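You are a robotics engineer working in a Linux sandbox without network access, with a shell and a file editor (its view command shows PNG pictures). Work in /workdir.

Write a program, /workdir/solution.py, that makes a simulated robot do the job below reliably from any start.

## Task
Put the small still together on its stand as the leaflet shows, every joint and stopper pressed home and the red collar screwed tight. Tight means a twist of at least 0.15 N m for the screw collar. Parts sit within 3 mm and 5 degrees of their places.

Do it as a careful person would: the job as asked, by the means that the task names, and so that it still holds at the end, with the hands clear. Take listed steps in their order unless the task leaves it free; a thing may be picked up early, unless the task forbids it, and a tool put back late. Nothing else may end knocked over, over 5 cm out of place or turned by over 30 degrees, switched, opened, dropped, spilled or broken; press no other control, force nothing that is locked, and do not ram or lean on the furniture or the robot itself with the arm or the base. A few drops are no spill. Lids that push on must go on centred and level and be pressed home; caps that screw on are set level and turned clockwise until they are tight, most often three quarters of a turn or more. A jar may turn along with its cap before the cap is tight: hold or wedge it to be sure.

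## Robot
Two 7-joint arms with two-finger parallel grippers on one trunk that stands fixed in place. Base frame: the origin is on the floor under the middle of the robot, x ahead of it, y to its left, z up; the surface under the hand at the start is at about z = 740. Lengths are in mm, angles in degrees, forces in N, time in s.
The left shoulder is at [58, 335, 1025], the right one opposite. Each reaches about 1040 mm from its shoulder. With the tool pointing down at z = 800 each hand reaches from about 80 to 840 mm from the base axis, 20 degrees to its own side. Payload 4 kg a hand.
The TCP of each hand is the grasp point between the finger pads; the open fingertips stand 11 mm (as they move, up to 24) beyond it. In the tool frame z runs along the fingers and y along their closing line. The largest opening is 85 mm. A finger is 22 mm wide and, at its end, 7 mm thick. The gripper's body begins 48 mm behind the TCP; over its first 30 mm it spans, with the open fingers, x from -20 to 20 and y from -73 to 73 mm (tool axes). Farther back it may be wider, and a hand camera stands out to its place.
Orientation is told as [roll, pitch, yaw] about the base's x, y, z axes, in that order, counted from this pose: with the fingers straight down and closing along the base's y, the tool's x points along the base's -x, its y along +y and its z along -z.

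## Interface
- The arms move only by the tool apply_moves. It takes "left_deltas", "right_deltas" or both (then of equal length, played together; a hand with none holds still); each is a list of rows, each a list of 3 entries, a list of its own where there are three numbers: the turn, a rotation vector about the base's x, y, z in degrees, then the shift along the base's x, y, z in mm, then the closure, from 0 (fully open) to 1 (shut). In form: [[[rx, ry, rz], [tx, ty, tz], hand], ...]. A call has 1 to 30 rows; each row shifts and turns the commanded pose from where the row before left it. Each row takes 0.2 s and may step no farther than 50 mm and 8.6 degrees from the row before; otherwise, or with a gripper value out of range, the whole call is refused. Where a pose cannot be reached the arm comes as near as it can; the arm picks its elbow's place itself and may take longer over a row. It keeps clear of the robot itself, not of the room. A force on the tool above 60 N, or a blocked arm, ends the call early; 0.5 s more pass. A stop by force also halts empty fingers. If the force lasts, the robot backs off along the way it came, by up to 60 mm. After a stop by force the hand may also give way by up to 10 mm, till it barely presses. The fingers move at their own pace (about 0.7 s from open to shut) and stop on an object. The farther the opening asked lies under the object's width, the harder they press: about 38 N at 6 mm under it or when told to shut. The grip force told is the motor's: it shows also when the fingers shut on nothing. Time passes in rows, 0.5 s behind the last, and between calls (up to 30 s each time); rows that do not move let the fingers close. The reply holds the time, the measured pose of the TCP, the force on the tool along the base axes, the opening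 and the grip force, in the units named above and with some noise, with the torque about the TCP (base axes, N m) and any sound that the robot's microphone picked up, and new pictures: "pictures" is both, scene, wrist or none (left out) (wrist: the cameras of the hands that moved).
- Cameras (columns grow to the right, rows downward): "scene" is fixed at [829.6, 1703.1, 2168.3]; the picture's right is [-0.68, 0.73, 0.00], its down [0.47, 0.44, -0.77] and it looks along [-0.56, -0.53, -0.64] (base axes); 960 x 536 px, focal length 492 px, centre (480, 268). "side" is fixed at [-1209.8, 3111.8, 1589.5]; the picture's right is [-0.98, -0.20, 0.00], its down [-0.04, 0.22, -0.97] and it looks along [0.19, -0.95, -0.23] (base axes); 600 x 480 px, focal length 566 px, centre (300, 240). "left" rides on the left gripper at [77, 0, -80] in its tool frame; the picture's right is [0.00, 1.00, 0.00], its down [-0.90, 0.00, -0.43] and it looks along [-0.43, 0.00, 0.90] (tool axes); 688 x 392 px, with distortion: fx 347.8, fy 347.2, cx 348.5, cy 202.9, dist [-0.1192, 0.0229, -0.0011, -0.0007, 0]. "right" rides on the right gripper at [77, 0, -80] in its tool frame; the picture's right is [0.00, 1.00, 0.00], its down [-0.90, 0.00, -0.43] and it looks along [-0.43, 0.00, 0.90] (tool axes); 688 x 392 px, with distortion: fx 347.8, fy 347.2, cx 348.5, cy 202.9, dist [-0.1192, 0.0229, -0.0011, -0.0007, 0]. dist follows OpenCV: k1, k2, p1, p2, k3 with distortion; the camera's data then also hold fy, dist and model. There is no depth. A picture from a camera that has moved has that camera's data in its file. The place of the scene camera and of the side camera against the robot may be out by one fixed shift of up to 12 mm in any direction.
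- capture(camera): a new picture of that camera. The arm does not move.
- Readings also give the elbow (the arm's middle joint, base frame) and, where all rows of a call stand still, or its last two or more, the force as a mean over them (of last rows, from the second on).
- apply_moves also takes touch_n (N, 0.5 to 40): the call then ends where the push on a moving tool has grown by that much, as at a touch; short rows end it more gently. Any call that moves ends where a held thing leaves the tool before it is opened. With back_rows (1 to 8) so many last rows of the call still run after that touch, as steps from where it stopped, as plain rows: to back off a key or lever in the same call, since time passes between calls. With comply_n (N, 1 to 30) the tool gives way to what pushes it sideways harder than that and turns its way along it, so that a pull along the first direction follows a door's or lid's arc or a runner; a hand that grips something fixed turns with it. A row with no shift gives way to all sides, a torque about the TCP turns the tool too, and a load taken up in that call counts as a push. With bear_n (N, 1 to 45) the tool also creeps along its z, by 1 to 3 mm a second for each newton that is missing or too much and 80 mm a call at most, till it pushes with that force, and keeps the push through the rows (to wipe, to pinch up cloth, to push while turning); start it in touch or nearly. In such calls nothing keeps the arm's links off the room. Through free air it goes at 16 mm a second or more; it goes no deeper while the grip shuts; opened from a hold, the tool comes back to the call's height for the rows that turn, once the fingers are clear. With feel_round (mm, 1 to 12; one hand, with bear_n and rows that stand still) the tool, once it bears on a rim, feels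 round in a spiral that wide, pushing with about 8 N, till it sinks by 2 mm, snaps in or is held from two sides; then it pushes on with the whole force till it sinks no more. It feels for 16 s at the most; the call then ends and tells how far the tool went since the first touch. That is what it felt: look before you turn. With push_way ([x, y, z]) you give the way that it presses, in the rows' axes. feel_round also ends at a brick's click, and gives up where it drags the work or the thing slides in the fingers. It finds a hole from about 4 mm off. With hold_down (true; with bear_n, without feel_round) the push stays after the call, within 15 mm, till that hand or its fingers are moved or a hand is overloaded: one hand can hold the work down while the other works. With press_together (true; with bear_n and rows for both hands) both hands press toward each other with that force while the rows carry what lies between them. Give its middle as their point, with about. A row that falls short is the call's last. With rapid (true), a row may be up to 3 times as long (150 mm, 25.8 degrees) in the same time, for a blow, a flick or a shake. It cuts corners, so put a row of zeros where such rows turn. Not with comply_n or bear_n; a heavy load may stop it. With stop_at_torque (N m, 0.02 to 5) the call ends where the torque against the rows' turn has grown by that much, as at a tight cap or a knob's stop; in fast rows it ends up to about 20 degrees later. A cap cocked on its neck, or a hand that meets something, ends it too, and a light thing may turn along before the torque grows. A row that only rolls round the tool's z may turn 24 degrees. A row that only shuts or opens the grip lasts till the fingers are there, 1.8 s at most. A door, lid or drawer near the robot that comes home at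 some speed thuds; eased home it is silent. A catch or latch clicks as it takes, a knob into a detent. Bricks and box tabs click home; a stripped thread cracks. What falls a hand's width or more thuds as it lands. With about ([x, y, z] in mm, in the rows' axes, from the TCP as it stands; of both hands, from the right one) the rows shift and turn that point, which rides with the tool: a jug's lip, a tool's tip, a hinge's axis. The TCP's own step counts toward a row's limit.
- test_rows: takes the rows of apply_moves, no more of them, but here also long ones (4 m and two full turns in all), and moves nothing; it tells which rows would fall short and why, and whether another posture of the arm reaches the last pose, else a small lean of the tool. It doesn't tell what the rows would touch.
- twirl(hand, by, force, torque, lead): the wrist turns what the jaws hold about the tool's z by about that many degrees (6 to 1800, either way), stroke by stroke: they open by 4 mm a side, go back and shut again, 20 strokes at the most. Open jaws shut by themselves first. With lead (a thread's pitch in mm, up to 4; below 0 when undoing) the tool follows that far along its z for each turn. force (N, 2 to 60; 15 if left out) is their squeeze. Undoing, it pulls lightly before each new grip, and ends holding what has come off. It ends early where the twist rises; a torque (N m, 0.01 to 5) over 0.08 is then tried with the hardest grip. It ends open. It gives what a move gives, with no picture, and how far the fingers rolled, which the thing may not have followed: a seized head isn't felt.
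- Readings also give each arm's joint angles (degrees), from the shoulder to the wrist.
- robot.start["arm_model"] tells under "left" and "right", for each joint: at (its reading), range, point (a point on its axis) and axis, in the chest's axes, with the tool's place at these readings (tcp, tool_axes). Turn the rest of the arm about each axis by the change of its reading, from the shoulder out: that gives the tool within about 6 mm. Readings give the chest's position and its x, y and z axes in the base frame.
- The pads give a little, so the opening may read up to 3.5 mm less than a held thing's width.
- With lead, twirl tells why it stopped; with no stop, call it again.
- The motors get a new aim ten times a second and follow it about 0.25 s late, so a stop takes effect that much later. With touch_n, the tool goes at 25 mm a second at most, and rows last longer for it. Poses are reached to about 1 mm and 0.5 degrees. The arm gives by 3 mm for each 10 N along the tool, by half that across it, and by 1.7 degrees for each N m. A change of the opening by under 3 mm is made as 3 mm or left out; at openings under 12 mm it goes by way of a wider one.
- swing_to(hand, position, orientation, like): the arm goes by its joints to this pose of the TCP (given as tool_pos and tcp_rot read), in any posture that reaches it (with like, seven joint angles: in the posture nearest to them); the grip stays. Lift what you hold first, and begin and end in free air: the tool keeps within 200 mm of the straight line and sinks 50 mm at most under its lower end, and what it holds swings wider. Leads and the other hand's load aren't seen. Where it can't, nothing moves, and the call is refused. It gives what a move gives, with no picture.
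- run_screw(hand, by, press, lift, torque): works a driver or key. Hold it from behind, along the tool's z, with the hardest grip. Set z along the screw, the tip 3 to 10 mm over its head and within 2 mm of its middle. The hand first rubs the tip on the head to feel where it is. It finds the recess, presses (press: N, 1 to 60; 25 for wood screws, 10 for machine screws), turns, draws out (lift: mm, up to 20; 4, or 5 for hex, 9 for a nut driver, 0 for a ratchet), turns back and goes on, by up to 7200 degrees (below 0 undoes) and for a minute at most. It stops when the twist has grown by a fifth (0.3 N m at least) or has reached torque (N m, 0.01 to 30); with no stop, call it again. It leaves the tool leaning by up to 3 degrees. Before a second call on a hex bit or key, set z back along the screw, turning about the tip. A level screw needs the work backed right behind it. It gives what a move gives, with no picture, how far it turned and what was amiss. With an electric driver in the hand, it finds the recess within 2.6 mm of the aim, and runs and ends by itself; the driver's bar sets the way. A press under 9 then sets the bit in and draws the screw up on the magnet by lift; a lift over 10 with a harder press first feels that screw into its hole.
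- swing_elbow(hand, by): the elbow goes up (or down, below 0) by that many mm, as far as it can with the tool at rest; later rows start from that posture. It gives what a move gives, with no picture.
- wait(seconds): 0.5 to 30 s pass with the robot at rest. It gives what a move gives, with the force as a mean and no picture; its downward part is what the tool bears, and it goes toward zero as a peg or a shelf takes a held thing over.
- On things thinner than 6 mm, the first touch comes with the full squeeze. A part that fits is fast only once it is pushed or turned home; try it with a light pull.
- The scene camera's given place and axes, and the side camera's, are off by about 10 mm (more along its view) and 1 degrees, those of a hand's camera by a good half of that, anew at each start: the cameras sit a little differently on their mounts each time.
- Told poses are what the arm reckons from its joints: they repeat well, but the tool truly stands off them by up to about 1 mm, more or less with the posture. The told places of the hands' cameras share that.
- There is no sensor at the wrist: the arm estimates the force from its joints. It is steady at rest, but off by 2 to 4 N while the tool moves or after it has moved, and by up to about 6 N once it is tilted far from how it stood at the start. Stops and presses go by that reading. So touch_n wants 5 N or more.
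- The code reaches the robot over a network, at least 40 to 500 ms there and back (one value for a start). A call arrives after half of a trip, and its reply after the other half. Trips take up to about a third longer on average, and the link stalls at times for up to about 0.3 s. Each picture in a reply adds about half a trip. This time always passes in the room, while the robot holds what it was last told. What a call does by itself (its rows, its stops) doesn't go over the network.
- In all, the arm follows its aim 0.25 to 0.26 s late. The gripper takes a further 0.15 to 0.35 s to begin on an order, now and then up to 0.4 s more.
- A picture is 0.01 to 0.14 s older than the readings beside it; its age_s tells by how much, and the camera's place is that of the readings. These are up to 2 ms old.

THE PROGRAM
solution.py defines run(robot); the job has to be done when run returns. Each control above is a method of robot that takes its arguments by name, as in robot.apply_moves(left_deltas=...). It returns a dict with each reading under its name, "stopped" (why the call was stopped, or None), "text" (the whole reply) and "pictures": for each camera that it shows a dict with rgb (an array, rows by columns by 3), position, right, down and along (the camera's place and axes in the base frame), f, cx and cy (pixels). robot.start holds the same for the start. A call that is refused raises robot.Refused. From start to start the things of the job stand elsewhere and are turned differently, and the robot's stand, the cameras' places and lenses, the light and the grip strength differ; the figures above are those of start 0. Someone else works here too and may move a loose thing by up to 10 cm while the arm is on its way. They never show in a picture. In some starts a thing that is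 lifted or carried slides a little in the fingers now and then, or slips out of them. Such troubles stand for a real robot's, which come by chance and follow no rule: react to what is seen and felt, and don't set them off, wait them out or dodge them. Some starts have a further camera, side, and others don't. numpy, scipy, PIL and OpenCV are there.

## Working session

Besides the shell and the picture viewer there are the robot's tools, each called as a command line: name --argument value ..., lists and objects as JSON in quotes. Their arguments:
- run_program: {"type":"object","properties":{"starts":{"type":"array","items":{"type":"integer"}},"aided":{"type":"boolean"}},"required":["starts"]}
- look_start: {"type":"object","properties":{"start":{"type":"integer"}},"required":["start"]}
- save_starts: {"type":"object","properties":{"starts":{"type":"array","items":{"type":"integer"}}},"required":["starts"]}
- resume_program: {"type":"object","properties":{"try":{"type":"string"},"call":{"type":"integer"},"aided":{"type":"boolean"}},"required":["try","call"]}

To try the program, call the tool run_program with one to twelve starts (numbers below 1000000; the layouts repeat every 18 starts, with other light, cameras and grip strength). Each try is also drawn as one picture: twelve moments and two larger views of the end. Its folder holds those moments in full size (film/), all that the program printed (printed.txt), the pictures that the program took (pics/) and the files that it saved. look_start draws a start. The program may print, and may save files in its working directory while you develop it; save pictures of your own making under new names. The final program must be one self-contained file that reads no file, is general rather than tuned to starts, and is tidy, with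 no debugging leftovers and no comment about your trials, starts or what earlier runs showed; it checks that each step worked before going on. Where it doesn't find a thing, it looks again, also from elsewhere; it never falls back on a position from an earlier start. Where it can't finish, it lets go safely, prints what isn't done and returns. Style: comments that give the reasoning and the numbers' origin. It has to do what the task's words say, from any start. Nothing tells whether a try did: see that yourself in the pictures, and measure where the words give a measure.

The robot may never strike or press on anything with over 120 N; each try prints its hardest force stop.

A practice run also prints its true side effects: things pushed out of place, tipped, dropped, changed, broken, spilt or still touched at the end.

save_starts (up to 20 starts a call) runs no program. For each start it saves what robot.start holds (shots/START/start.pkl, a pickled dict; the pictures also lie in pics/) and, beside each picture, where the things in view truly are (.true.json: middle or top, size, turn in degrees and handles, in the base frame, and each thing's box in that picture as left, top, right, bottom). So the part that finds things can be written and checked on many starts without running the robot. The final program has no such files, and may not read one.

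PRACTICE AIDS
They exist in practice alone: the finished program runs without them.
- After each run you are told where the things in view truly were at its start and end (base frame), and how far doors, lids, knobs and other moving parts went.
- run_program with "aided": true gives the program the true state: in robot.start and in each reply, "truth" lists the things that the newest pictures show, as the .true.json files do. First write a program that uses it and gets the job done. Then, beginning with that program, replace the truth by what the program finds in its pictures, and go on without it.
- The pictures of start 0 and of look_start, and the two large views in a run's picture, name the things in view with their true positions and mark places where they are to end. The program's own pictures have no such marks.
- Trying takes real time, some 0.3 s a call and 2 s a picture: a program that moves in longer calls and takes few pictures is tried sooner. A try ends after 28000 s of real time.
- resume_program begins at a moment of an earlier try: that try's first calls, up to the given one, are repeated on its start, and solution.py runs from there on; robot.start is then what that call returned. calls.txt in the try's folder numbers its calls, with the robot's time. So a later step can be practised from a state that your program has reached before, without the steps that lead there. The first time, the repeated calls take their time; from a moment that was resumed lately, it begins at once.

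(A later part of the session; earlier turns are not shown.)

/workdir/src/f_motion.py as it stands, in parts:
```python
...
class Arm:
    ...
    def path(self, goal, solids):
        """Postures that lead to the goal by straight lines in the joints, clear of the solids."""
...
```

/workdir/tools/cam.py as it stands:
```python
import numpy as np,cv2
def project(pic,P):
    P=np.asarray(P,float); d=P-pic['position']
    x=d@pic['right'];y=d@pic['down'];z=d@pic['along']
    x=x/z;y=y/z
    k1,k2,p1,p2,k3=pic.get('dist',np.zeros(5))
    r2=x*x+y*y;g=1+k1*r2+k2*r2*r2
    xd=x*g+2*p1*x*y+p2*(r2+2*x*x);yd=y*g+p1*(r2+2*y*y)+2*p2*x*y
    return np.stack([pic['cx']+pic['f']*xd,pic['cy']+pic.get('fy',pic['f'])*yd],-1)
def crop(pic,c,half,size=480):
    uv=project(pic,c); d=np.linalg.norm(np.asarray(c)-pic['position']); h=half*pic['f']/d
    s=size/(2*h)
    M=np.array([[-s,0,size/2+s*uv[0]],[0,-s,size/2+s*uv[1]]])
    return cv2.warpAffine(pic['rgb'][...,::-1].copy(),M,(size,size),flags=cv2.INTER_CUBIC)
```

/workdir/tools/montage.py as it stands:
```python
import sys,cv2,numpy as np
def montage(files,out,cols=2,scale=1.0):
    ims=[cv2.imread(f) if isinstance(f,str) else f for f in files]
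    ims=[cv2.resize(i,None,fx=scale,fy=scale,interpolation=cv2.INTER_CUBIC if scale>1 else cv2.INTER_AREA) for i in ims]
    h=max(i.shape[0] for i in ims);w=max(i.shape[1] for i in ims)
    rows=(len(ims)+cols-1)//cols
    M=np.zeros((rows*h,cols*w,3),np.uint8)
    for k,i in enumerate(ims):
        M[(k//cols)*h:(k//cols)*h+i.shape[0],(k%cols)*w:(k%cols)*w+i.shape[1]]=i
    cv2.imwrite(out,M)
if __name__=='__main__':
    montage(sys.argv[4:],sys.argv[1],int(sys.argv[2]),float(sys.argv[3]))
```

```bash
cd /workdir; cut -c1-330 runs/009_start13/say.txt; echo; ls runs/009_start13 | head -30 | tr '\n' ' '
```

```text
55 heating block left True 0.49 [543.6 -27.3 761.2] tilts 0.00 0.00
59  seen heating block 0.79 [[0.1 0.8 0. ]] err[-1.3 1.2 -0.8] t0
61  seen heating block 0.74 [[-0. 0.1 0. ]] err[-1.3 1.3 -0.8] t0
63  grip 56.40 56.60 40.80 [0.7 0.1 -0.4]
75  held 0.54 [3.7 3.8 -0.1 -1.4 2.7 3.9] err[-1.6 2.2 2.6] t0
75  base 0.59 [0. -0. 0. 0.7 1.9 0.1]
80  low 15.08 [-0.6 0.1 0. ] eft hand): the force on the tool changed by as muc
102  press 11.4:-2 10.6:-0 10.1:1 9.5:1 6.8:-3 6.3:-3 4.5:-3 4.0:-3 3.8:-2 3.8:1 3.7:3 3.6:4 3.5:6 3.5:8 3.5:9 3.4:11 3.4:12 3.4:14 3.4:15 3.4:17 3.3:19 3.3:20 [-7.3 4.7 20.1]
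112  pull 3.3:14 3.3:11 3.3:8 3.3:6 3.3:5 3.3:3 3.4:2 3.5:-3 5.1:-3 3.3:1 [-1.4 0.5 1.3]
118  after 0.54 [0.7 59.7 24. ] 0.19 0.19 err[-0.6 0.4 1.2] t0
118 cork mat right True 3.00 [543.4 -147.3 761.2] tilts 0.00 0.00
125  seen cork mat 0.69 [[1.5 -0.1 0. ]] err[-0.1 1.2 -0.8] t0
127  seen cork mat 0.70 [[0.1 0. 0. ]] err[0. 1.2 -0.8] t0
129  grip 57.10 57.60 41.00 [0.6 -0.3 1.6]
146  held 0.50 [1.2 0.7 0. -1.3 -0.7 0.9] err[-1.3 0.6 -0.2] t0
146  base 0.57 [0. 0. 0. 0.4 -0.2 0.4]
151  low 3.80 [-1.1 -1.1 0.9] ight hand): the force on the tool changed by as mu
168  press 0.8:3 0.7:5 0.7:7 0.6:8 0.3:9 0.1:10 0.1:12 -0.0:13 -0.0:15 -0.0:17 -0.0:19 -0.0:20 -0.1:22 -0.1:24 -0.2:25 -0.2:27 -0.3:29 [-7. -5. 28.9]
178  pull -0.3:20 -0.3:15 -0.2:11 -0.1:8 -0.0:6 -0.0:4 0.1:1 1.5:0 2.5:0 -0.0:3 [-0.8 0.1 3.2]
184  after 0.17 [0.5 -60.1 21.7] 0.02 150.18 err[-1.1 0.6 -1.1] t0
184 flask right True 0.70 [543.6 -27.3 775.2] tilts 0.00 0.00
190  seen flask 0.66 [[0.7 -0.4 0. ]] err[-1.1 -0.5 -0.8] t0
192  seen flask 0.65 [[0. -0.1 0. ]] err[-1.1 -0.6 -0.8] t0
194  grip 39.60 40.00 40.10 [-2.5 -1.6 0.7]
205  held 0.72 [-0.3 0.1 -0. -0.7 -0.6 0.9] err[-0.9 1.2 -0. ] t0
205  base 0.47 [1.3 -0.2 -0. 0.5 0.8 -1. ] err[-0.9 1.3 -1.8] t0
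211  low 4.89 [-1.3 -1.4 7.6] 
226  press 1.9:9 1.9:10 1.8:12 1.8:14 1.8:15 1.8:17 1.8:18 1.8:20 1.7:21 1.7:23 1.7:24 1.7:25 1.7:26 1.7:28 1.6:29 [-7.9 -5.1 29.2]
236  pull 1.7:23 1.6:17 1.7:12 1.7:9 1.7:7 1.7:5 1.7:2 1.9:2 2.5:-1 1.7:4 [-1. -0.2 4.2]
240  after 0.75 [1. -0.3 14.7] 0.18 0.06 err[-1.3 0.4 -0.1] t0
240 cooling block right True 0.13 [543.4 -147.3 769.2] tilts 0.68 0.00
248  seen cooling block 0.00 [[-0.3 0.8 -0. ]] err[-22. -94.6 2. ] t0
248 !! the cooling block isn't where it was
248 column left True 1.45 [543.6 -27.3 836.7] tilts 47.00 45.00
255  seen column 0.60 [[-0.1 -0.2 0. ]] err[-1.9 0.4 -1. ] t92
257  seen column 0.62 [[0.1 -0. 0. ]] err[-1.8 0.4 -1. ] t92
259  grip 24.40 23.00 40.60 [-1.9 2.8 -0.9]
273  held 0.45 [0.2 -0. 0. 1.7 0.4 0.3] err[0.1 0.7 0.8] t0
273  base 0.55 [0.2 -0.1 -0. 1.7 -0.9 2.3] err[-0.7 -0.1 1.4] t0
278  low 2.78 [0.6 0.6 3.4] 
298  press -0.2:5 -0.3:6 -0.4:8 -0.4:9 -0.5:11 -0.6:12 -0.6:12 -0.7:13 -1.6:15 -1.7:16 -1.7:18 -1.7:19 -1.7:21 -1.8:22 -1.6:24 -1.6:24 -1.7:25 -2.1:26 -2.2:27 -2.2:29 [-2. 3.6 28.8]
308  pull -2.2:21 -2.0:17 -1.8:12 -1.7:10 -1.7:8 -2.0:5 -1.9:4 -1.8:1 -1.7:0 -1.9:7 [0.7 -0.9 6.6]
312  after 0.56 [1. 0.2 61.7] 0.34 -89.99 err[-0.2 -0.6 -0.6] t0
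312 receiver right True 0.68 [497.3 -547.4 756.1] tilts 0.00 0.00
317  seen receiver 0.71 [[0.1 -1.1 0. ]] err[-0.2 0.3 -0.8] t0
319  seen receiver 0.72 [[0. 0. 0.]] err[-0.2 0.3 -0.8] t0
321  grip 23.60 24.60 40.20 [-0.7 -0.1 0.4]
330  held 0.43 [-1.7 0.2 -0. -0.6 -1.7 0.2] err[-0.1 -0.4 -0.7] t0
334  low 0.65 [-1.9 -1.1 0.2] 
336 receiver right True 0.30 [497.3 -547.4 756.1] tilts 0.00 0.00
346  seen receiver 0.23 [[3.4 -1.9 -0.6]] err[0.7 3.7 15.4] t0
348  seen receiver 0.20 [[0.4 -0.3 1. ]] err[1. 3.5 16.4] t0
350  grip 23.60 24.60 40.80 [-0.1 -0.6 0.4]
358  held 0.24 [2.9 0.3 0. 0.1 -4.9 0.4] err[2.1 -2.8 16.1] t3
362  low 4.73 [-0.2 0.5 1.2] ight hand): the force on the tool changed by as mu
364 receiver right True 0.30 [497.3 -547.4 756.1] tilts 0.00 0.00
371  seen receiver 0.28 [[-0.8 0.4 0. ]] err[1.5 1. 16.1] t0
373  seen receiver 0.19 [[-2.8 0.1 -0.9]] err[-1.4 1.1 15.2] t0
373 !! the receiver isn't where it was
373 gauze left True 3.72 [543.6 -27.3 911.2] tilts 15.00 15.00
379  seen gauze 0.69 [[0.4 -1. 0. ]] err[-0.8 0.5 -4.8] t0
381  seen gauze 0.80 [[0.2 -0.5 0. ]] err[-0.6 0. -4.8] t0
383  grip 13.90 13.60 40.00 [1.4 0.4 -0.6]
397  held 0.64 [-0.1 -0. -0. 1.7 0.9 0.2] err[0.7 0.4 -4.7] t0
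397  base 0.44 [0.1 -0.4 -0. 2.2 1. -0.3] err[0.5 0.6 -1.1] t0
403  low -0.53 [0.2 -0.3 -0.8] 
410  after 0.00 [-0. 0. 28.5] 0.00 29.78 err[-1.4 -0.3 -0.8] t0
410 adaptor right False 5.88 [326.2 55.7 751.4] tilts 15.00 15.00
416  seen adaptor 0.68 [[1.2 1.3 0. ]] err[0.1 1.3 0.4] t90
418  seen adaptor 0.68 [[0.2 0.2 0. ]] err[0.3 1.5 0.4] t90
420  grip 24.40 24.60 40.70 [-0.9 -0.2 0.6]
428  held 0.57 [-1.5 2.7 -2.3 1.3 1. 0.8] err[0.3 0.1 0.1] t90
432  low 3.99 [0.1 -1. 0. ] ight hand): the force on the tool changed by as mu
434 adaptor right True 3.54 [496.5 -547.1 803.6] tilts 75.00 15.00
441  seen adaptor 0.40 [[1.6 0.5 0. ]] err[1.6 0.5 0.4] t90
442 !! the hand met something on its way to the adaptor
442 sleeve left True 1.09 [543.6 -27.3 864.7] tilts 0.00 0.00
446  seen sleeve 0.73 [[-0.7 -0.5 0. ]] err[-1.5 1. -0.3] t0
448  seen sleeve 0.68 [[0.1 0. 0. ]] err[-1.4 1. -0.3] t0
450  grip 35.20 43.80 34.90 [0.5 0.4 2.1]
450 !! the fingers didn't get hold of the sleeve
450 condenser right True 0.42 [348. 21. 751.4] tilts 0.00 0.00
457  seen condenser 0.05 [[1.8 2. 0. ]] err[-9.2 -82.7 35.7] t90
457 !! the condenser isn't where it was
457 drying tube right True 2.71 [386.7 44. 751.4] tilts 30.00 60.00
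461  seen drying tube 0.27 [[1.1 3. 0. ]] err[-0.8 3.2 -0.9] t90
463  seen drying tube 0.21 [[0.1 -0.5 0. ]] err[-0.7 2.7 -0.9] t90
465  grip 22.10 22 40.50 [-0.6 -1.6 -1.1]
475  held 0.25 [-7.5 -1.3 -0. 2.4 -11.8 0.1] err[-0.5 -0.6 -3.8] t3
479  low 5.48 [-1. -3.8 -2.3] ight hand): the force on the tool changed by as mu
481 drying tube left True 0.15 [386.7 44. 751.4] tilts 0.00 0.00
490  seen drying tube 0.04 [[-0.6 -0.2 0. ]] err[10.1 26.9 28.9] t105
490 !! the drying tube isn't where it was
490 bridge left False 6.14 [406.4 290.9 739.9] tilts 15.00 75.02
494  seen bridge 0.41 [[-1.1 0. 0. ]] err[-2. 0.6 -0.6] t90
496  seen bridge 0.44 [[1. -0.3 0. ]] err[-1. 0.3 -0.6] t90
498  grip 24.00 24.60 40.80 [-1. 0.9 -0.6]
509  held 0.36 [1. -1. -0.2 -0.1 -0.3 -0. ] err[-1. -0.1 0.6] t3
513  low 4.02 [-3.2 4.4 0.6] eft hand): the force on the tool changed by as muc
515 bridge left True 1.07 [605.4 -208.1 827.7] tilts 21.69 18.69
524  seen bridge 0.47 [[-0.5 -0.2 0. ]] err[-1.5 0.8 -0.3] t3
526  seen bridge 0.47 [[-0.1 0.1 0. ]] err[-1.7 1. -0.3] t3
528  grip 13.20 12.00 40.50 [0. 2. -0.4]
544  held 0.59 [0.2 0.9 -0.7 0.5 1.9 -0.4] err[1.3 1.6 0.2] t1
544  base 0.11 [-0.2 0.3 0.9 1.4 -0.5 0.4] err[-9.9 -85.2 36. ] t90
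548  low -0.34 [-0.1 -0.8 -1.2] 
570  press -4.5:-1 -5.9:-1 -5.8:-1 -7.2:-1 -8.3:-1 -9.7:-2 -10.9:-2 -10.7:-2 -12.0:-2 -13.4:-2 -14.6:-2 -15.9:-2 -15.7:-2 -17.2:-2 -18.4:-2 -19.7:-2 -21.0:-1 -20.8:-1 -22.4:-1 -23.6:-1 -24.9:-1 -24.8:-1 [0. 0.3 -1.2]
575  pull -24.8:-1 -22.8:-2 -21.0:-1 -19.6:-1 -24.7:-1 [0.2 0.2 -0.7]
579  after 0.09 [0.1 -0. 89.3] 0.05 88.94 err[22.5 -11.1 93.4] t75
579 plug right False 9.05 [350.3 -194.4 747.9] tilts 15.00 15.18
587  seen plug 0.09 [[-5.5 1.9 0. ]] err[-0.7 -11.2 -1.1] t90
587 !! the plug isn't where it was
587 bush right True 3.67 [604.7 -88.1 901.7] tilts 0.00 0.00
591  seen bush 0.43 [[0.5 0.3 0. ]] err[-0.9 2.3 -0.8] t0
593  seen bush 0.42 [[-0.1 0.2 0. ]] err[-0.9 2.4 -0.8] t0
595  grip 7.90 12.60 40.70 [-0.6 -1.4 -0.1]
595 !! the fingers didn't get hold of the bush
595 stopper left False 14.55 [407.3 372.7 744.8] tilts 61.61 61.28
601  seen stopper 0.57 [[0.4 -1. 0. ]] err[-1.4 0.4 -1.5] t72
603  seen stopper 0.66 [[-0.1 0. 0. ]] err[-1.5 0.4 -1.5] t72
605  grip 30.80 30.80 40.40 [2.5 -0.5 -1.9]
606 !! the left arm can't reach its place
606 Traceback (most recent call last): File "solution.py", line 1742, in run try: _run(Spy(robot)) ~~~~^^^^^^^^^^^^ File "solution.py", line 1699, in run job.do(step) ~~~~~~^^^^^^ File "solution.py", line 1657, in do self.put_down(step.name, move) ~~~~~~~~~~~~~^^^^^^^^^^^^^^^^^ File "solution.py", line 1642, in put_down self.go(

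calls.txt film film.png pics printed.txt say.txt solution.py text.txt v0003.pkl v0005.pkl v0007.pkl v0009.pkl v0013.pkl v0015.pkl v0017.pkl v0019.pkl v0024.pkl v0027.pkl v0029.pkl v0031.pkl v0033.pkl v0037.pkl v0042.pkl v0045.pkl v0047.pkl v0049.pkl v0051.pkl v0055.pkl v0059.pkl v0061.pkl 
```

```bash
cd /workdir; cut -c1-250 runs/009_start8/say.txt | grep -v -e press -e pull; echo; cut -c1-250 runs/009_start12/say.txt | tail -30
```

```text
55 heating block right True 0.41 [543.7 71.5 761.4] tilts 0.00 0.00
61  seen heating block 0.73 [[-0.3 -0.1 0. ]] err[-1.5 -1.1 -0.6] t0
63  seen heating block 0.66 [[-0.3 -0.1 0. ]] err[-1.7 -1.3 -0.6] t0
65  grip 56.10 56.60 43.90 [0.9 1.5 1. ]
76  held 0.58 [-0.4 -0.4 0. -0.3 -1. 0.5] err[-0.8 -0.3 -0.1] t0
76  base 0.63 [0. 0. -0. -0.2 -0.5 -0.3]
81  low 3.93 [1.8 4.5 1.3] ight hand): the force on the tool changed by as mu
116  after 0.48 [0. 60.2 22.2] 0.27 0.40 err[-1.2 -0.2 -0.5] t0
116 cork mat right True 5.37 [543.8 -48.5 761.4] tilts 0.00 0.00
123  seen cork mat 0.65 [[0.5 -0.9 0. ]] err[-0.3 -0.7 -0.6] t0
125  seen cork mat 0.66 [[0. 0. 0.]] err[-0.3 -0.7 -0.6] t0
127  grip 58.10 57.60 43.60 [-0.3 1.7 1.4]
136  held 0.46 [0.8 1.2 0. -1. -0.1 0.5] err[-1.1 -0.4 -0.7] t0
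136  base 0.63 [0. -0. -0.1 -0.2 -0.7 -0.5]
141  low 4.04 [-0.5 0.7 1.8] ight hand): the force on the tool changed by as mu
172  after 0.21 [0.2 -60.6 21.8] 0.04 119.87 err[-1. -0.1 -0.9] t0
172 flask left True 0.67 [543.7 71.5 775.4] tilts 0.00 0.00
180  seen flask 0.69 [[-0.4 -0. 0. ]] err[-1.3 -0.9 -0.6] t0
182  seen flask 0.66 [[-0.4 -0. 0. ]] err[-1.7 -0.9 -0.6] t0
184  grip 38.80 40.00 44.10 [-0.6 -0.4 1.6]
198  held 0.59 [0.3 -0. 0. 2.1 0.8 0.3] err[0. -0.5 -0.7] t0
198  base 0.57 [-0.5 -0.1 0. 0.4 -0.3 0.4] err[-0.9 -0.8 -0.2] t0
204  low 3.03 [0.2 2.9 7.1] 
237  after 0.43 [0.1 -0.4 14.7] 0.15 0.10 err[-0.1 -1. 0.1] t0
237 cooling block right True 0.28 [543.8 -48.5 769.4] tilts 15.00 15.00
241  seen cooling block 0.75 [[0.1 0.5 0. ]] err[-1.1 0.7 -0.6] t0
243  seen cooling block 0.60 [[0.2 -0.3 0. ]] err[-0.9 0.5 -0.6] t0
245  grip 52.00 51.60 44.30 [-0.5 -0.8 2.5]
261  held 0.81 [0.7 0.7 -0. -0.1 -0.5 -0.2] err[-0.7 -1.5 -0.2] t0
261  base 0.61 [-0. -0. -0.1 -1.4 -0.2 -0.2]
266  low 4.05 [2.7 1.6 1.4] ight hand): the force on the tool changed by as mu
298  after 0.77 [0.4 -60.5 29.3] 0.07 -120.02 err[-0.8 -1. -1.4] t0
298 column left True 2.47 [543.7 71.5 836.9] tilts 35.06 60.00
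306  seen column 0.66 [[0.1 -0.7 0. ]] err[-1.7 -1.6 -0.8] t92
308  seen column 0.65 [[-0.1 0.1 0. ]] err[-1.7 -1.5 -0.8] t92
310  grip 23.50 23.00 43.60 [-0.7 0.2 1.3]
315 !! the left arm was stopped: stopped (left hand): the held thing left the tool; the commanded pose is now the measured one
315 Traceback (most recent call last): File "solution.py", line 1742, in run try: _run(Spy(robot)) ~~~~^^^^^^^^^^^^ File "solution.py", line 1699, in run job.do(step) ~~~~~~^^^^^^ File "solution.py", line 1659, in do seated = self.line_up(arm, step, 

425  pull -0.4:22 -0.4:15 -0.3:12 -0.3:8 -0.2:7 -0.1:5 0.9:1 2.0:2 4.5:2 0.3:3 [-1.1 -2.3 3.1]
430  after 0.57 [0.3 -0.5 13.8] 0.27 60.10 err[0.6 -0.1 -0.4] t0
430 gauze left True 3.61 [594.6 22.4 911.8] tilts 15.00 15.00
437  seen gauze 0.75 [[1.4 -0.7 0. ]] err[1. -0.8 -0.2] t0
439  seen gauze 0.83 [[0.2 -0.1 0. ]] err[1.2 -0.9 -0.2] t0
441  grip 14.00 13.60 33.00 [0.2 0.4 -0.4]
452  held 0.79 [-0.1 0.6 0. -1.2 1.2 1. ] err[-0.2 -0.5 1.2] t0
452  base 0.63 [0.2 0.1 0. -0.5 0.6 -0.3] err[0.2 -0.2 -0.4] t0
458  low -0.48 [0.7 -0.2 -0.3] 
462  after 0.00 [0. 0. 28.5] 0.00 45.06 err[0.6 -0.6 -0.2] t0
462 adaptor right False 7.48 [453.8 -295.7 752. ] tilts 30.00 30.00
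467  seen adaptor 0.65 [[0.1 -0.1 0. ]] err[-1.3 0.9 1. ] t90
469  seen adaptor 0.62 [[0.1 -0. 0. ]] err[-1.2 0.9 1. ] t90
471  grip 24.50 24.60 32.80 [-3.1 0.2 0.9]
479  held 0.50 [1.7 -2.7 0. 0.7 -0.6 0.3] err[-0.1 0.2 0.4] t90
483  low 3.17 [-0.3 -2.2 1.3] ight hand): the force on the tool changed by as mu
485 adaptor right True 4.71 [594.4 -97.6 831.3] tilts 75.00 15.00
497  seen adaptor 0.53 [[-1.1 1.3 -0.7]] err[-1.1 1.3 0.4] t90
498 !! the hand met something on its way to the adaptor
498 sleeve left True 0.96 [594.6 22.4 865.3] tilts 15.00 15.00
507  seen sleeve 0.72 [[-0.3 -0.1 0. ]] err[-0.7 -0.3 0.3] t0
509  seen sleeve 0.73 [[-0.2 0. 0. ]] err[-0.8 -0.3 0.3] t0
511  grip 36.40 43.80 25.00 [2.4 0.6 0.6]
511 !! the fingers didn't get hold of the sleeve
511 condenser right False 4.68 [432.6 -259.4 753.4] tilts 15.00 75.00
516  seen condenser 0.55 [[0.9 -0.6 0. ]] err[0.7 0.5 0. ] t90
518  seen condenser 0.48 [[0.1 0.1 0. ]] err[0.8 0.7 0. ] t90
520  grip 23.90 24.60 32.60 [-2.7 0.4 1. ]
527 !! a swing was refused: it found no way there; nothing moved
527 Traceback (most recent call last): File "solution.py", line 1742, in run try: _run(Spy(robot)) ~~~~^^^^^^^^^^^^ File "solution.py", line 1699, in run job.do(step) ~~~~~~^^^^^^ File "solution.py", line 1657, in do self.put_down(step.name, move) ~~
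```

View /workdir/runs/009_start12/film.png

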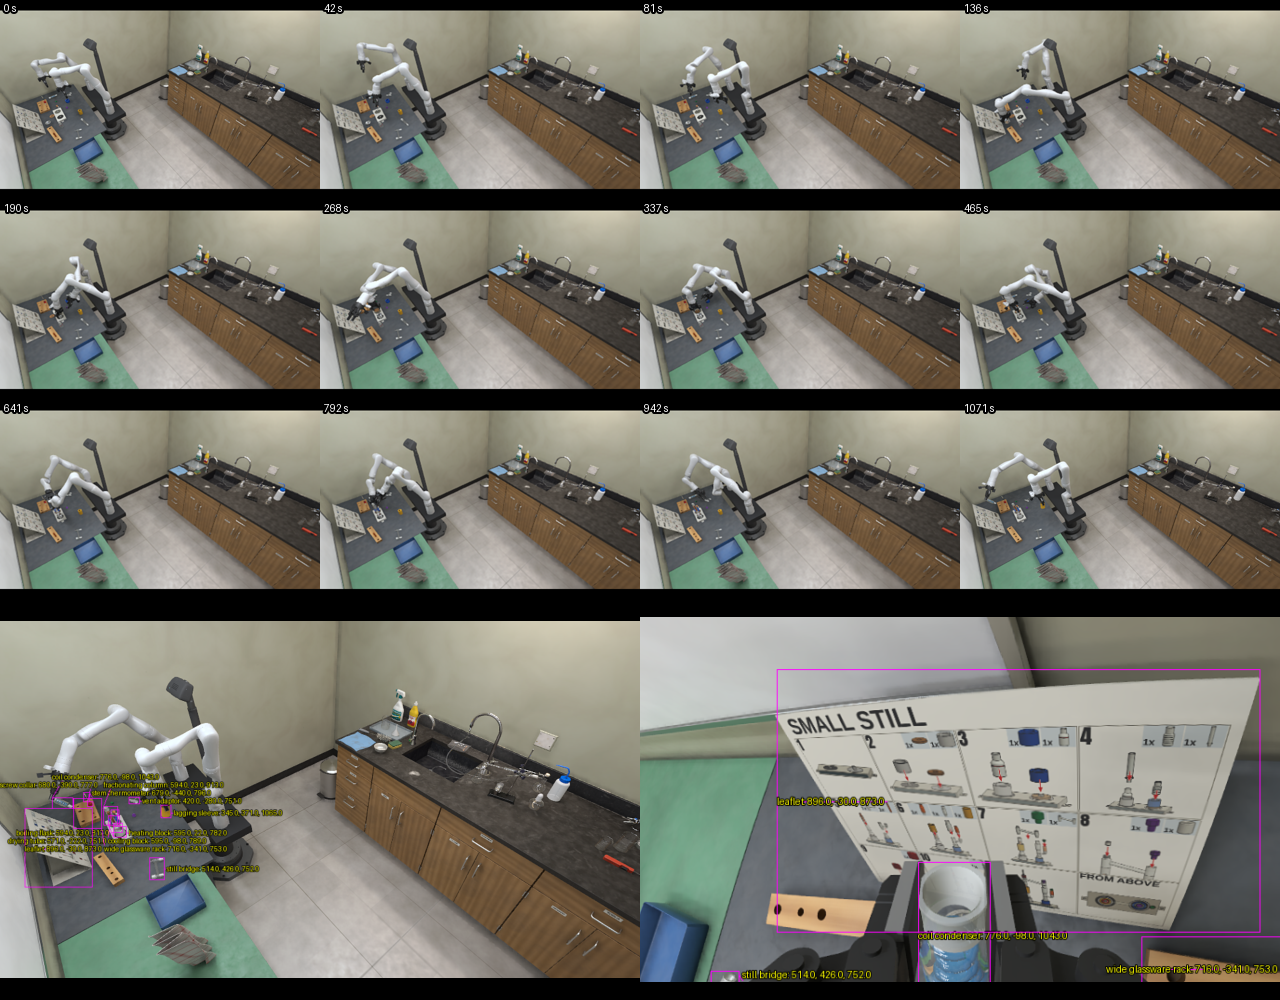

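```bash
cd /workdir; ls -t tmp | head -70 | tr '\n' ' '; echo; cat tools/common.py tools/show.py tools/fake.py tools/calls.py tools/mk.py tools/ed.py
```

```text
o.txt lib_x.py m.png lib_z.py h.py poses2.pkl k3.py dbg.py p.py p2.py exp1.py poses.pkl k.py m1.png k2.py fix.pkl m2.png cal.pkl m3.png 
import os
os.environ['OPENBLAS_NUM_THREADS']='1';os.environ['OMP_NUM_THREADS']='1'
import sys,pickle,glob,time
sys.path.insert(0,'/workdir/tools')
import build
globals().update({k:v for k,v in vars(build.load(os.environ.get('UPTO','z'))).items() if not k.startswith('__')})
from montage import montage
np.set_printoptions(precision=2,suppress=True,linewidth=190)
LOGS={int(f.split('start')[1].split('/')[0]):f for f in glob.glob('/workdir/runs/00[56]*/log.pkl')}
def overlay(view,items,scale=2,reach=2,box=None,gain=1.0):
    im=np.clip(cv2.resize(view.rgb[...,::-1],None,fx=scale,fy=scale,interpolation=cv2.INTER_CUBIC)*gain,0,255).astype(np.uint8)
    for shape,T in items:
        e=find_edges(shape,T[None],view,reach)
        uv=view.project(e.points[0])[0];a=e.agreement(1.5)[0]
        for p,s,w in zip(uv,e.shows[0],a):
            if s: cv2.circle(im,tuple(np.round(((p+0.5)*scale-0.5)*16).astype(int)),16,(0,255,0) if w>0.5 else (0,0,255),-1,cv2.LINE_AA,4)
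    if box is not None:
        c,half,size=box;uv,_,px=view.project(np.array(c,float));h=half/px*scale;uv=(uv+0.5)*scale-0.5;s=size/(2*h)
        im=cv2.warpAffine(im,np.array([[s,0,size/2-s*uv[0]],[0,s,size/2-s*uv[1]]]),(size,size),flags=cv2.INTER_LINEAR)
    return im
def bench(c=(570,0)): return Solids.box((c[0]-320,c[1]-603,700),(c[0]+440,c[1]+600,738))
TRUE={"heating block":"heating block","cork mat":"cork mat","flask":"boiling flask","cooling block":"cooling block","column":"fractionating column","receiver":"graduated receiver","gauze":"copper gauze roll","adaptor":"vent adaptor","sleeve":"lagging sleeve","condenser":"coil condenser","drying tube":"drying tube","bridge":"still bridge","plug":"vent plug","bush":"sealing bush","stopper":"joint stopper","collar":"screw collar","thermometer":"stem thermometer"}
def truth_of(s):
    import json
    T={}
    for f in glob.glob(f'/workdir/shots/{s}/pics/*.true.json'):
        for t in json.load(open(f))['things']: T[t['name']]=t
    if s in LOGS: T.update(pickle.load(open(LOGS[s],'rb'))[1])
    return T
def load_run(s):
    log,TR=pickle.load(open(LOGS[s],'rb'));eyes={k:Eye() for k in SIDES};E,P=pickle.load(open('/workdir/tmp/fix.pkl','rb'))[s]
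    for k,(m,sh) in zip(SIDES,E): eyes[k].mount,eyes[k].shift=m,sh+[0,0,0.7]
    V=[View(e['pic'],eyes[e['side']],e['gap']) for e in log]
    for v,e in zip(V,log): v.tag=e['tag']
    return V,truth_of(s)
def load_view(f,eyes={}):
    d=pickle.load(open(f,'rb'));v=View.__new__(View);e=eyes.setdefault((os.path.dirname(f),d['side']),Eye());e.mount,e.shift=d['mount'],d['shift']
    v.rgb,v.lens,v.told,v.gap,v.eye,v.grey,v.d=cv2.imdecode(d['jpg'],1),d['lens'],d['told'],d['gap'],e,d.get('grey',e.grey),d;return v
def views_of(run,*calls):
    run=glob.glob('/workdir/runs/'+run+'*')[0] if not os.path.isdir('/workdir/runs/'+run) else '/workdir/runs/'+run
    fs=sorted(glob.glob(run+'/v*.pkl'));num=np.array([int(f[-8:-4]) for f in fs])
    out=[]
    for c in calls:
        c,n=c if isinstance(c,tuple) else (c,1)
        out+=[load_view(f) for f in np.array(fs)[num<=c][-n:]]
    return out
"show.py run call[:n] ... [-o] : pictures taken last before these calls; -o overlays what was believed"
import sys;sys.path.insert(0,'/workdir/tools')
from common import *
a=[x for x in sys.argv[2:] if x[0]!='-'];V=views_of(sys.argv[1],*[tuple(map(int,x.split(':'))) if ':' in x else int(x) for x in a]);ims=[]
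for v in V:
    it=[(PARTS[n],T) for n,T in v.d['places'].items() if n in PARTS]+[(PARTS[h],T@g) for T,q,gap,h,g in v.d['arms'] if h]
    ims.append(overlay(v,it if '-o' in sys.argv else [],1))
montage(ims,'/workdir/tmp/m.png',min(3,len(ims)) if len(ims)!=4 else 2)
"A robot without physics or pictures, to catch errors in the planning and bookkeeping."
import sys;sys.path.insert(0,'/workdir/tools')
import os
os.environ['OPENBLAS_NUM_THREADS']='1'
import build,pickle,time,numpy as np,re
np.set_printoptions(precision=1,suppress=True,linewidth=200)
L=build.load('x');globals().update({k:v for k,v in vars(L).items() if k[0]!='_'})
VERBOSE='-v' in sys.argv
def say(*a):
    if VERBOSE or not str(a[0]).startswith('  '): print(' '.join('%.1f'%x if isinstance(x,(float,np.floating)) else str(x) for x in a if x is not None),flush=True)
L.say=say;L.off=lambda *a:None
class Fake:
    class Refused(Exception): pass
    def __init__(s,n):
        s.start=pickle.load(open(f'/workdir/shots/{n}/start.pkl','rb'));s.r=dict(s.start);s.kin={k:Kinematics(s.start,k) for k in SIDES};s.t=0;s.calls=0;s.pics=0;s.job=None;s.width={k:0 for k in SIDES}
        for k in SIDES: s.put(k,np.array(s.r[k+'_joint angles']))
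    def put(s,k,q):
        T=s.kin[k].forward(q)[0];s.r.update({k+'_joint angles':q,k+'_tool_pos':T[:3,3],k+'_tcp_rot':told_angles(T),'stopped':None,'text':''});s.calls+=1;return dict(s.r)
    def swing_to(s,hand,position,orientation,like):
        T=pose(Rotation.from_euler('xyz',orientation,degrees=True).as_matrix()@TOOL_DOWN,position);q=s.kin[hand].follow(np.array(like),T)[0]
        s.t+=1.2+np.abs(q-s.r[hand+'_joint angles']).max()/28;return s.put(hand,q)
    def apply_moves(s,left_deltas=None,right_deltas=None,**o):
        k='left' if left_deltas else 'right';q=np.array(s.r[k+'_joint angles']);T=s.kin[k].forward(q)[0];assert len(left_deltas or right_deltas)<=30
        for r,t,c in left_deltas or right_deltas:
            assert np.linalg.norm(t)<=50 and np.linalg.norm(r)<=8.6
            T=pose(turn(r)@T[:3,:3],T[:3,3]+t);q,ok=s.kin[k].follow(q,T);s.t+=0.2
            if not ok: print('!! row falls short',k,q)
        g=85*(1-c)
        if g>s.width[k]+1 and s.job.arms[k=='right'].holds is None and s.r[k+'_finger_gap']==s.width[k]: s.width[k]=0
        s.r[k+'_finger_gap']=max(g,s.width[k]);s.t+=0.7;return s.put(k,q)
    def twirl(s,hand,**k): return s.put(hand,np.array(s.r[hand+'_joint angles']))
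def poses_of(n):
    return dict(pickle.load(open('/workdir/tmp/poses2.pkl','rb'))[n])
def play(n):
    r=Fake(n);j=r.job=Job(r);F=poses_of(n)
    j.places={k:(at_rest(k,T,F['stand'][2,3]) if k in PARTS else T) for k,T in F.items() if T is not None};j.room=room_round(F['stand'][:3,3])
    def view(a): r.pics+=1;return type('V',(),{'eye':a.eye})
    Arm.view=view;Job.measure=lambda s,name,T,*a,**k:(T,0.8);Job.profile=lambda *a:None
    pick=Job.pick
    def p2(s,name,move):
        move.arm.set_gap(move.grasp.opening);r.width[move.arm.side]=move.grasp.width;pick(s,name,move)
    j.pick=lambda name,move:p2(j,name,move)
    return r,j
if __name__=='__main__':
  for n in [int(a) for a in sys.argv[1:] if a[0]!='-']:
    r,j=play(n);t0=time.time();print('== layout',n)
    for st in STEPS:
        try: j.do(st)
        except (Trouble,KeyError) as e:
            print('!!',st.name,repr(e));j.places[st.name]=shifted(j.goals(st)[0],-st.short*Z)
            for a in j.arms: a.holds=None;r.width[a.side]=0
    print('robot %.0f s, %d calls, %d pics, cpu %.0f'%(r.t,r.calls,r.pics,time.time()-t0))
import sys,re
t=open(sys.argv[1]+'/text.txt').read();side=sys.argv[2]
for r in sys.argv[3:]:
    a,b=map(int,r.split('-'))
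    for blk in re.split(r'\n(?=#\d+ )',t):
        n=int(blk[1:blk.index(' ')])
        if a<=n<=b:
            L=blk.split('\n');g=lambda k:next((l.split(': ',1)[1] for l in L if l.startswith(side+'_'+k)),'')
            other=[l[:110] for l in L[1:] if l and not re.match(r'(left|right)_|clock|chest|roll|The (left|right)',l)]
            print(L[0].replace('apply_moves','mv')[:60],g('tool_pos'),g('wrist_force'),g('torque'),g('finger_gap'),*other)
import sys;sys.path.insert(0,'/workdir/tools')
import build
src=build.source(sys.argv[1] if len(sys.argv)>1 else 'z')+''.join(open(f).read() for f in sys.argv[2:])
compile(src,'solution.py','exec');open('/workdir/solution.py','w').write(src)
def edit(f,*pairs):
    f='/workdir/'+f;s=open(f).read()
    for a,b in zip(pairs[::2],pairs[1::2]):
        if isinstance(a,tuple):
            i=s.index(a[0]);j=s.index(a[1],i+1) if a[1] else len(s);s=s[:i]+b+s[j:]
        else:
            assert s.count(a)==1,(f,s.count(a),a);s=s.replace(a,b)
    open(f,'w').write(s)
```

```bash
cd /workdir; ls runs/009_start12/pics | tail -5; ls runs/009_start12/film; ls runs | tr '\n' ' '; ls runs/00[1-4]*/ | head -60 | tr '\n' ' '; cat runs/009_start12/printed.txt | tail -30 | cut -c1-250
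```

```text
563_left.png
571_right.json
571_right.png
573_right.json
573_right.png
00_0s.png
01_42s.png
02_81s.png
03_136s.png
04_190s.png
05_268s.png
06_337s.png
07_465s.png
08_641s.png
09_792s.png
10_942s.png
11_1071s.png
002_start0 003_start0 004_start0 005_start0 005_start5 006_start1 006_start10 006_start11 006_start12 006_start13 006_start2 006_start3 006_start4 006_start6 006_start7 006_start8 006_start9 007_start0 008_start12 009_start12 009_start13 009_start8 runs/002_start0/: calls.txt film film.png pics printed.txt solution.py  runs/003_start0/: calls.txt film film.png pics printed.txt solution.py  runs/004_start0/: calls.txt film film.png log.pkl pics printed.txt solution.py ^^^^^^^^^^^^^^
  File "solution.py", line 1642, in put_down
    self.go(arm, place_way(move.goal @ inverse(arm.grip), HOVER + 10))
    ~~~~~~~^^^^^^^^^^^^^^^^^^^^^^^^^^^^^^^^^^^^^^^^^^^^^^^^^^^^^^^^^^^
  File "solution.py", line 1337, in go
    arm.travel(q[0], way[0], self.world(arm))
    ~~~~~~~~~~^^^^^^^^^^^^^^^^^^^^^^^^^^^^^^^
  File "solution.py", line 1077, in travel
    self.swing(step)
    ~~~~~~~~~~^^^^^^
  File "solution.py", line 972, in swing
    raise Trouble(f"a swing was refused: {refusal}") from None
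<run_path>.Trouble: a swing was refused: it found no way there; nothing moved

cpu 258 calls 527
```

```bash
cd /workdir; ls runs/002_start0/pics runs/003_start0/pics runs/004_start0/pics | tr '\n' ' '; cat tools/rect.py
```

```text
runs/002_start0/pics: 000_left.json 000_left.png 000_right.json 000_right.png 000_scene.json 000_scene.png 000_side.json 000_side.png 003_right.json 003_right.png 006_right.json 006_right.png 008_right.json 008_right.png 010_right.json 010_right.png 012_right.json 012_right.png 015_right.json 015_right.png 017_right.json 017_right.png  runs/003_start0/pics: 000_left.json 000_left.png 000_right.json 000_right.png 000_scene.json 000_scene.png 000_side.json 000_side.png 003_right.json 003_right.png 006_right.json 006_right.png 008_right.json 008_right.png 010_right.json 010_right.png 012_right.json 012_right.png 015_right.json 015_right.png 017_right.json 017_right.png 019_right.json 019_right.png 022_right.json 022_right.png 024_right.json 024_right.png 026_right.json 026_right.png 028_right.json 028_right.png 031_right.json 031_right.png  runs/004_start0/pics: 000_left.json 000_left.png 000_right.json 000_right.png 000_scene.json 000_scene.png 000_side.json 000_side.png 003_left.json 003_left.png 004_right.json 004_right.png 008_left.json 008_left.png 013_left.json 013_left.png 018_left.json 018_left.png 023_left.json 023_left.png 027_left.json 027_left.png 032_left.json 032_left.png 037_left.json 037_left.png 041_left.json 041_left.png 046_left.json 046_left.png 051_left.json 051_left.png 056_left.json 056_left.png 060_left.json 060_left.png 065_left.json 065_left.png 070_left.json 070_left.png 075_left.json 075_left.png 079_left.json 079_left.png 084_left.json 084_left.png 089_left.json 089_left.png 094_left.json 094_left.png 098_left.json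 098_left.png 103_left.json 103_left.png 108_left.json 108_left.png 113_left.json 113_left.png 118_left.json 118_left.png 125_right.json 125_right.png 130_right.json 130_right.png 134_right.json 134_right.png 139_right.json 139_right.png 144_right.json 144_right.png 148_right.json 148_right.png 153_right.json 153_right.png 157_right.json 157_right.png 162_right.json 162_right.png 166_right.json 166_right.png 171_right.json 171_right.png 175_right.json 175_right.png 180_right.json 180_right.png 184_right.json 184_right.png 189_right.json 189_right.png 193_right.json 193_right.png 197_right.json 197_right.png 202_right.json 202_right.png 206_right.json 206_right.png 210_right.json 210_right.png 215_right.json 215_right.png 219_right.json 219_right.png 224_right.json 224_right.png 228_right.json 228_right.png 232_right.json 232_right.png 237_right.json 237_right.png 241_right.json 241_right.png 245_right.json 245_right.png 250_right.json 250_right.png 254_right.json 254_right.png 258_right.json 258_right.png 263_right.json 263_right.png 267_right.json 267_right.png import sys,pickle,numpy as np,cv2
sys.path.insert(0,'/workdir/src');sys.path.insert(0,'/workdir/tools')
from a_head import *
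from cam import project
from montage import montage
def fixed(pic,D,k=-0.003):
    C=pose(frame(pic['along'],pic['right']),pic['position'])@D
    p=dict(pic);p.update(position=C[:3,3],right=C[:3,0],down=C[:3,1],along=C[:3,2],f=pic['f']/(1+k),fy=pic['fy']/(1+k));return p
def rect(pic,o,eu,ev,ur,vr,s=6,gain=1.2):
    U,V=np.meshgrid(np.arange(ur[0],ur[1],1/s),np.arange(vr[1],vr[0],-1/s))
    uv=project(pic,np.asarray(o,float)+U[...,None]*eu+V[...,None]*ev).astype(np.float32)
    im=cv2.remap(pic['rgb'][...,::-1].copy(),uv[...,0],uv[...,1],cv2.INTER_CUBIC)
    im=np.clip(im*gain,0,255).astype(np.uint8);g=im.copy()
    for u in range(-300,300,10):
        x=int(round((u-ur[0])*s));cv2.line(g,(x,0),(x,im.shape[0]),(0,255,255),1);cv2.putText(im,str(u),(x+1,10),0,0.35,(0,255,255))
        y=int(round((vr[1]-u)*s));cv2.line(g,(0,y),(im.shape[1],y),(0,255,255),1);cv2.putText(im,str(u),(0,y-1),0,0.35,(0,255,255))
    return cv2.addWeighted(im,0.8,g,0.2,0)
def row(ims):
    H=max(i.shape[0] for i in ims);return np.hstack([np.pad(i,((0,H-i.shape[0]),(0,4),(0,0))) for i in ims])
def col(ims):
    W=max(i.shape[1] for i in ims);return np.vstack([np.pad(i,((0,4),(0,W-i.shape[1]),(0,0))) for i in ims])
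```

```bash
cd /workdir; python - <<'E'
import sys;sys.path.insert(0,'tools')
from montage import montage
import cv2
ims=[cv2.imread(f'runs/003_start0/pics/{n:03d}_right.png') for n in (3,6,8,10,12,15,17,19,22,24,26,28,31)]
montage([cv2.resize(i,None,fx=.45,fy=.45,interpolation=cv2.INTER_AREA) for i in ims],'tmp/m.png',4)
E
```

```text
(no output)
```

View /workdir/tmp/m.png

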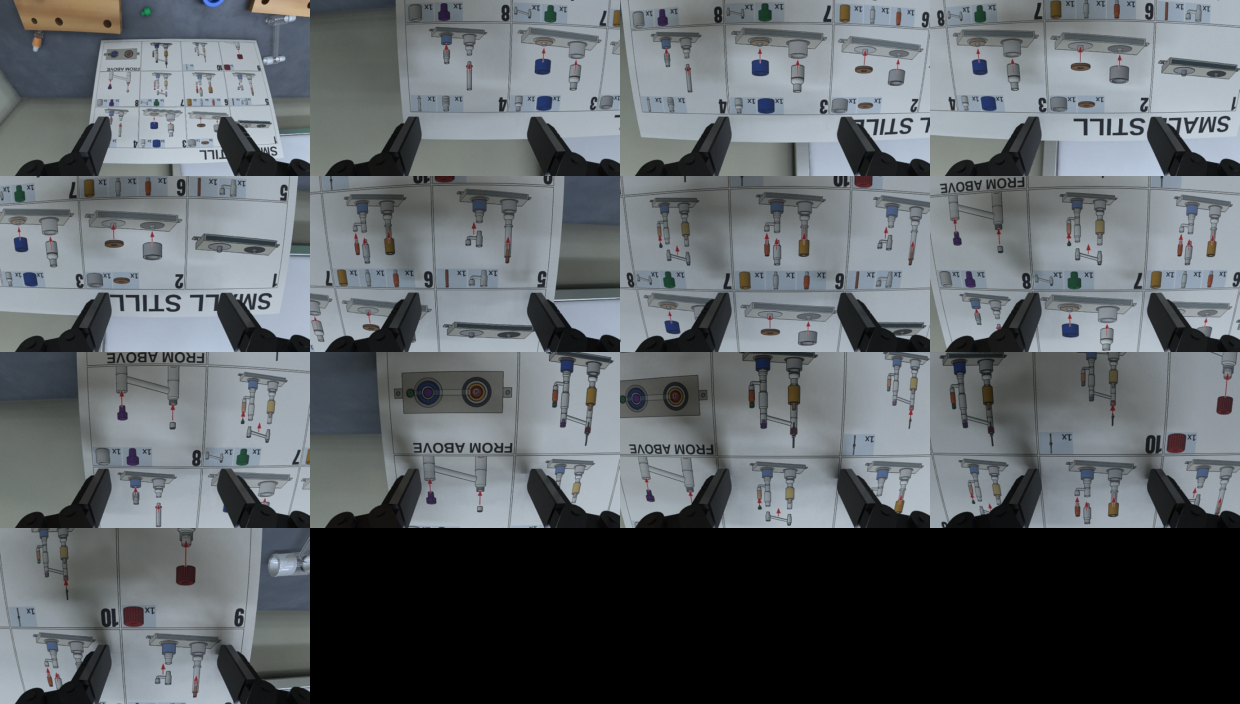

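```bash
cd /workdir; python - <<'E'
import sys;sys.path.insert(0,'tools')
from montage import montage
import cv2,numpy as np
def g(n,x0,x1,y0,y1,s):
    i=cv2.imread(f'runs/003_start0/pics/{n:03d}_right.png')[y0:y1,x0:x1][::-1,::-1]
    i=cv2.resize(i,(int((x1-x0)*s),int((y1-y0)*s)),interpolation=cv2.INTER_CUBIC);return np.clip(i*1.6,0,255).astype(np.uint8)
a=np.hstack([g(17,60,240,20,260,2),g(17,260,460,20,260,2),g(22,180,440,20,260,2)])
b=np.hstack([g(26,180,440,0,240,2),g(26,440,600,0,240,2),g(31,300,520,0,240,2)])
cv2.imwrite('tmp/m.png',np.vstack([a,b]))
E
```

```text
(no output)
```

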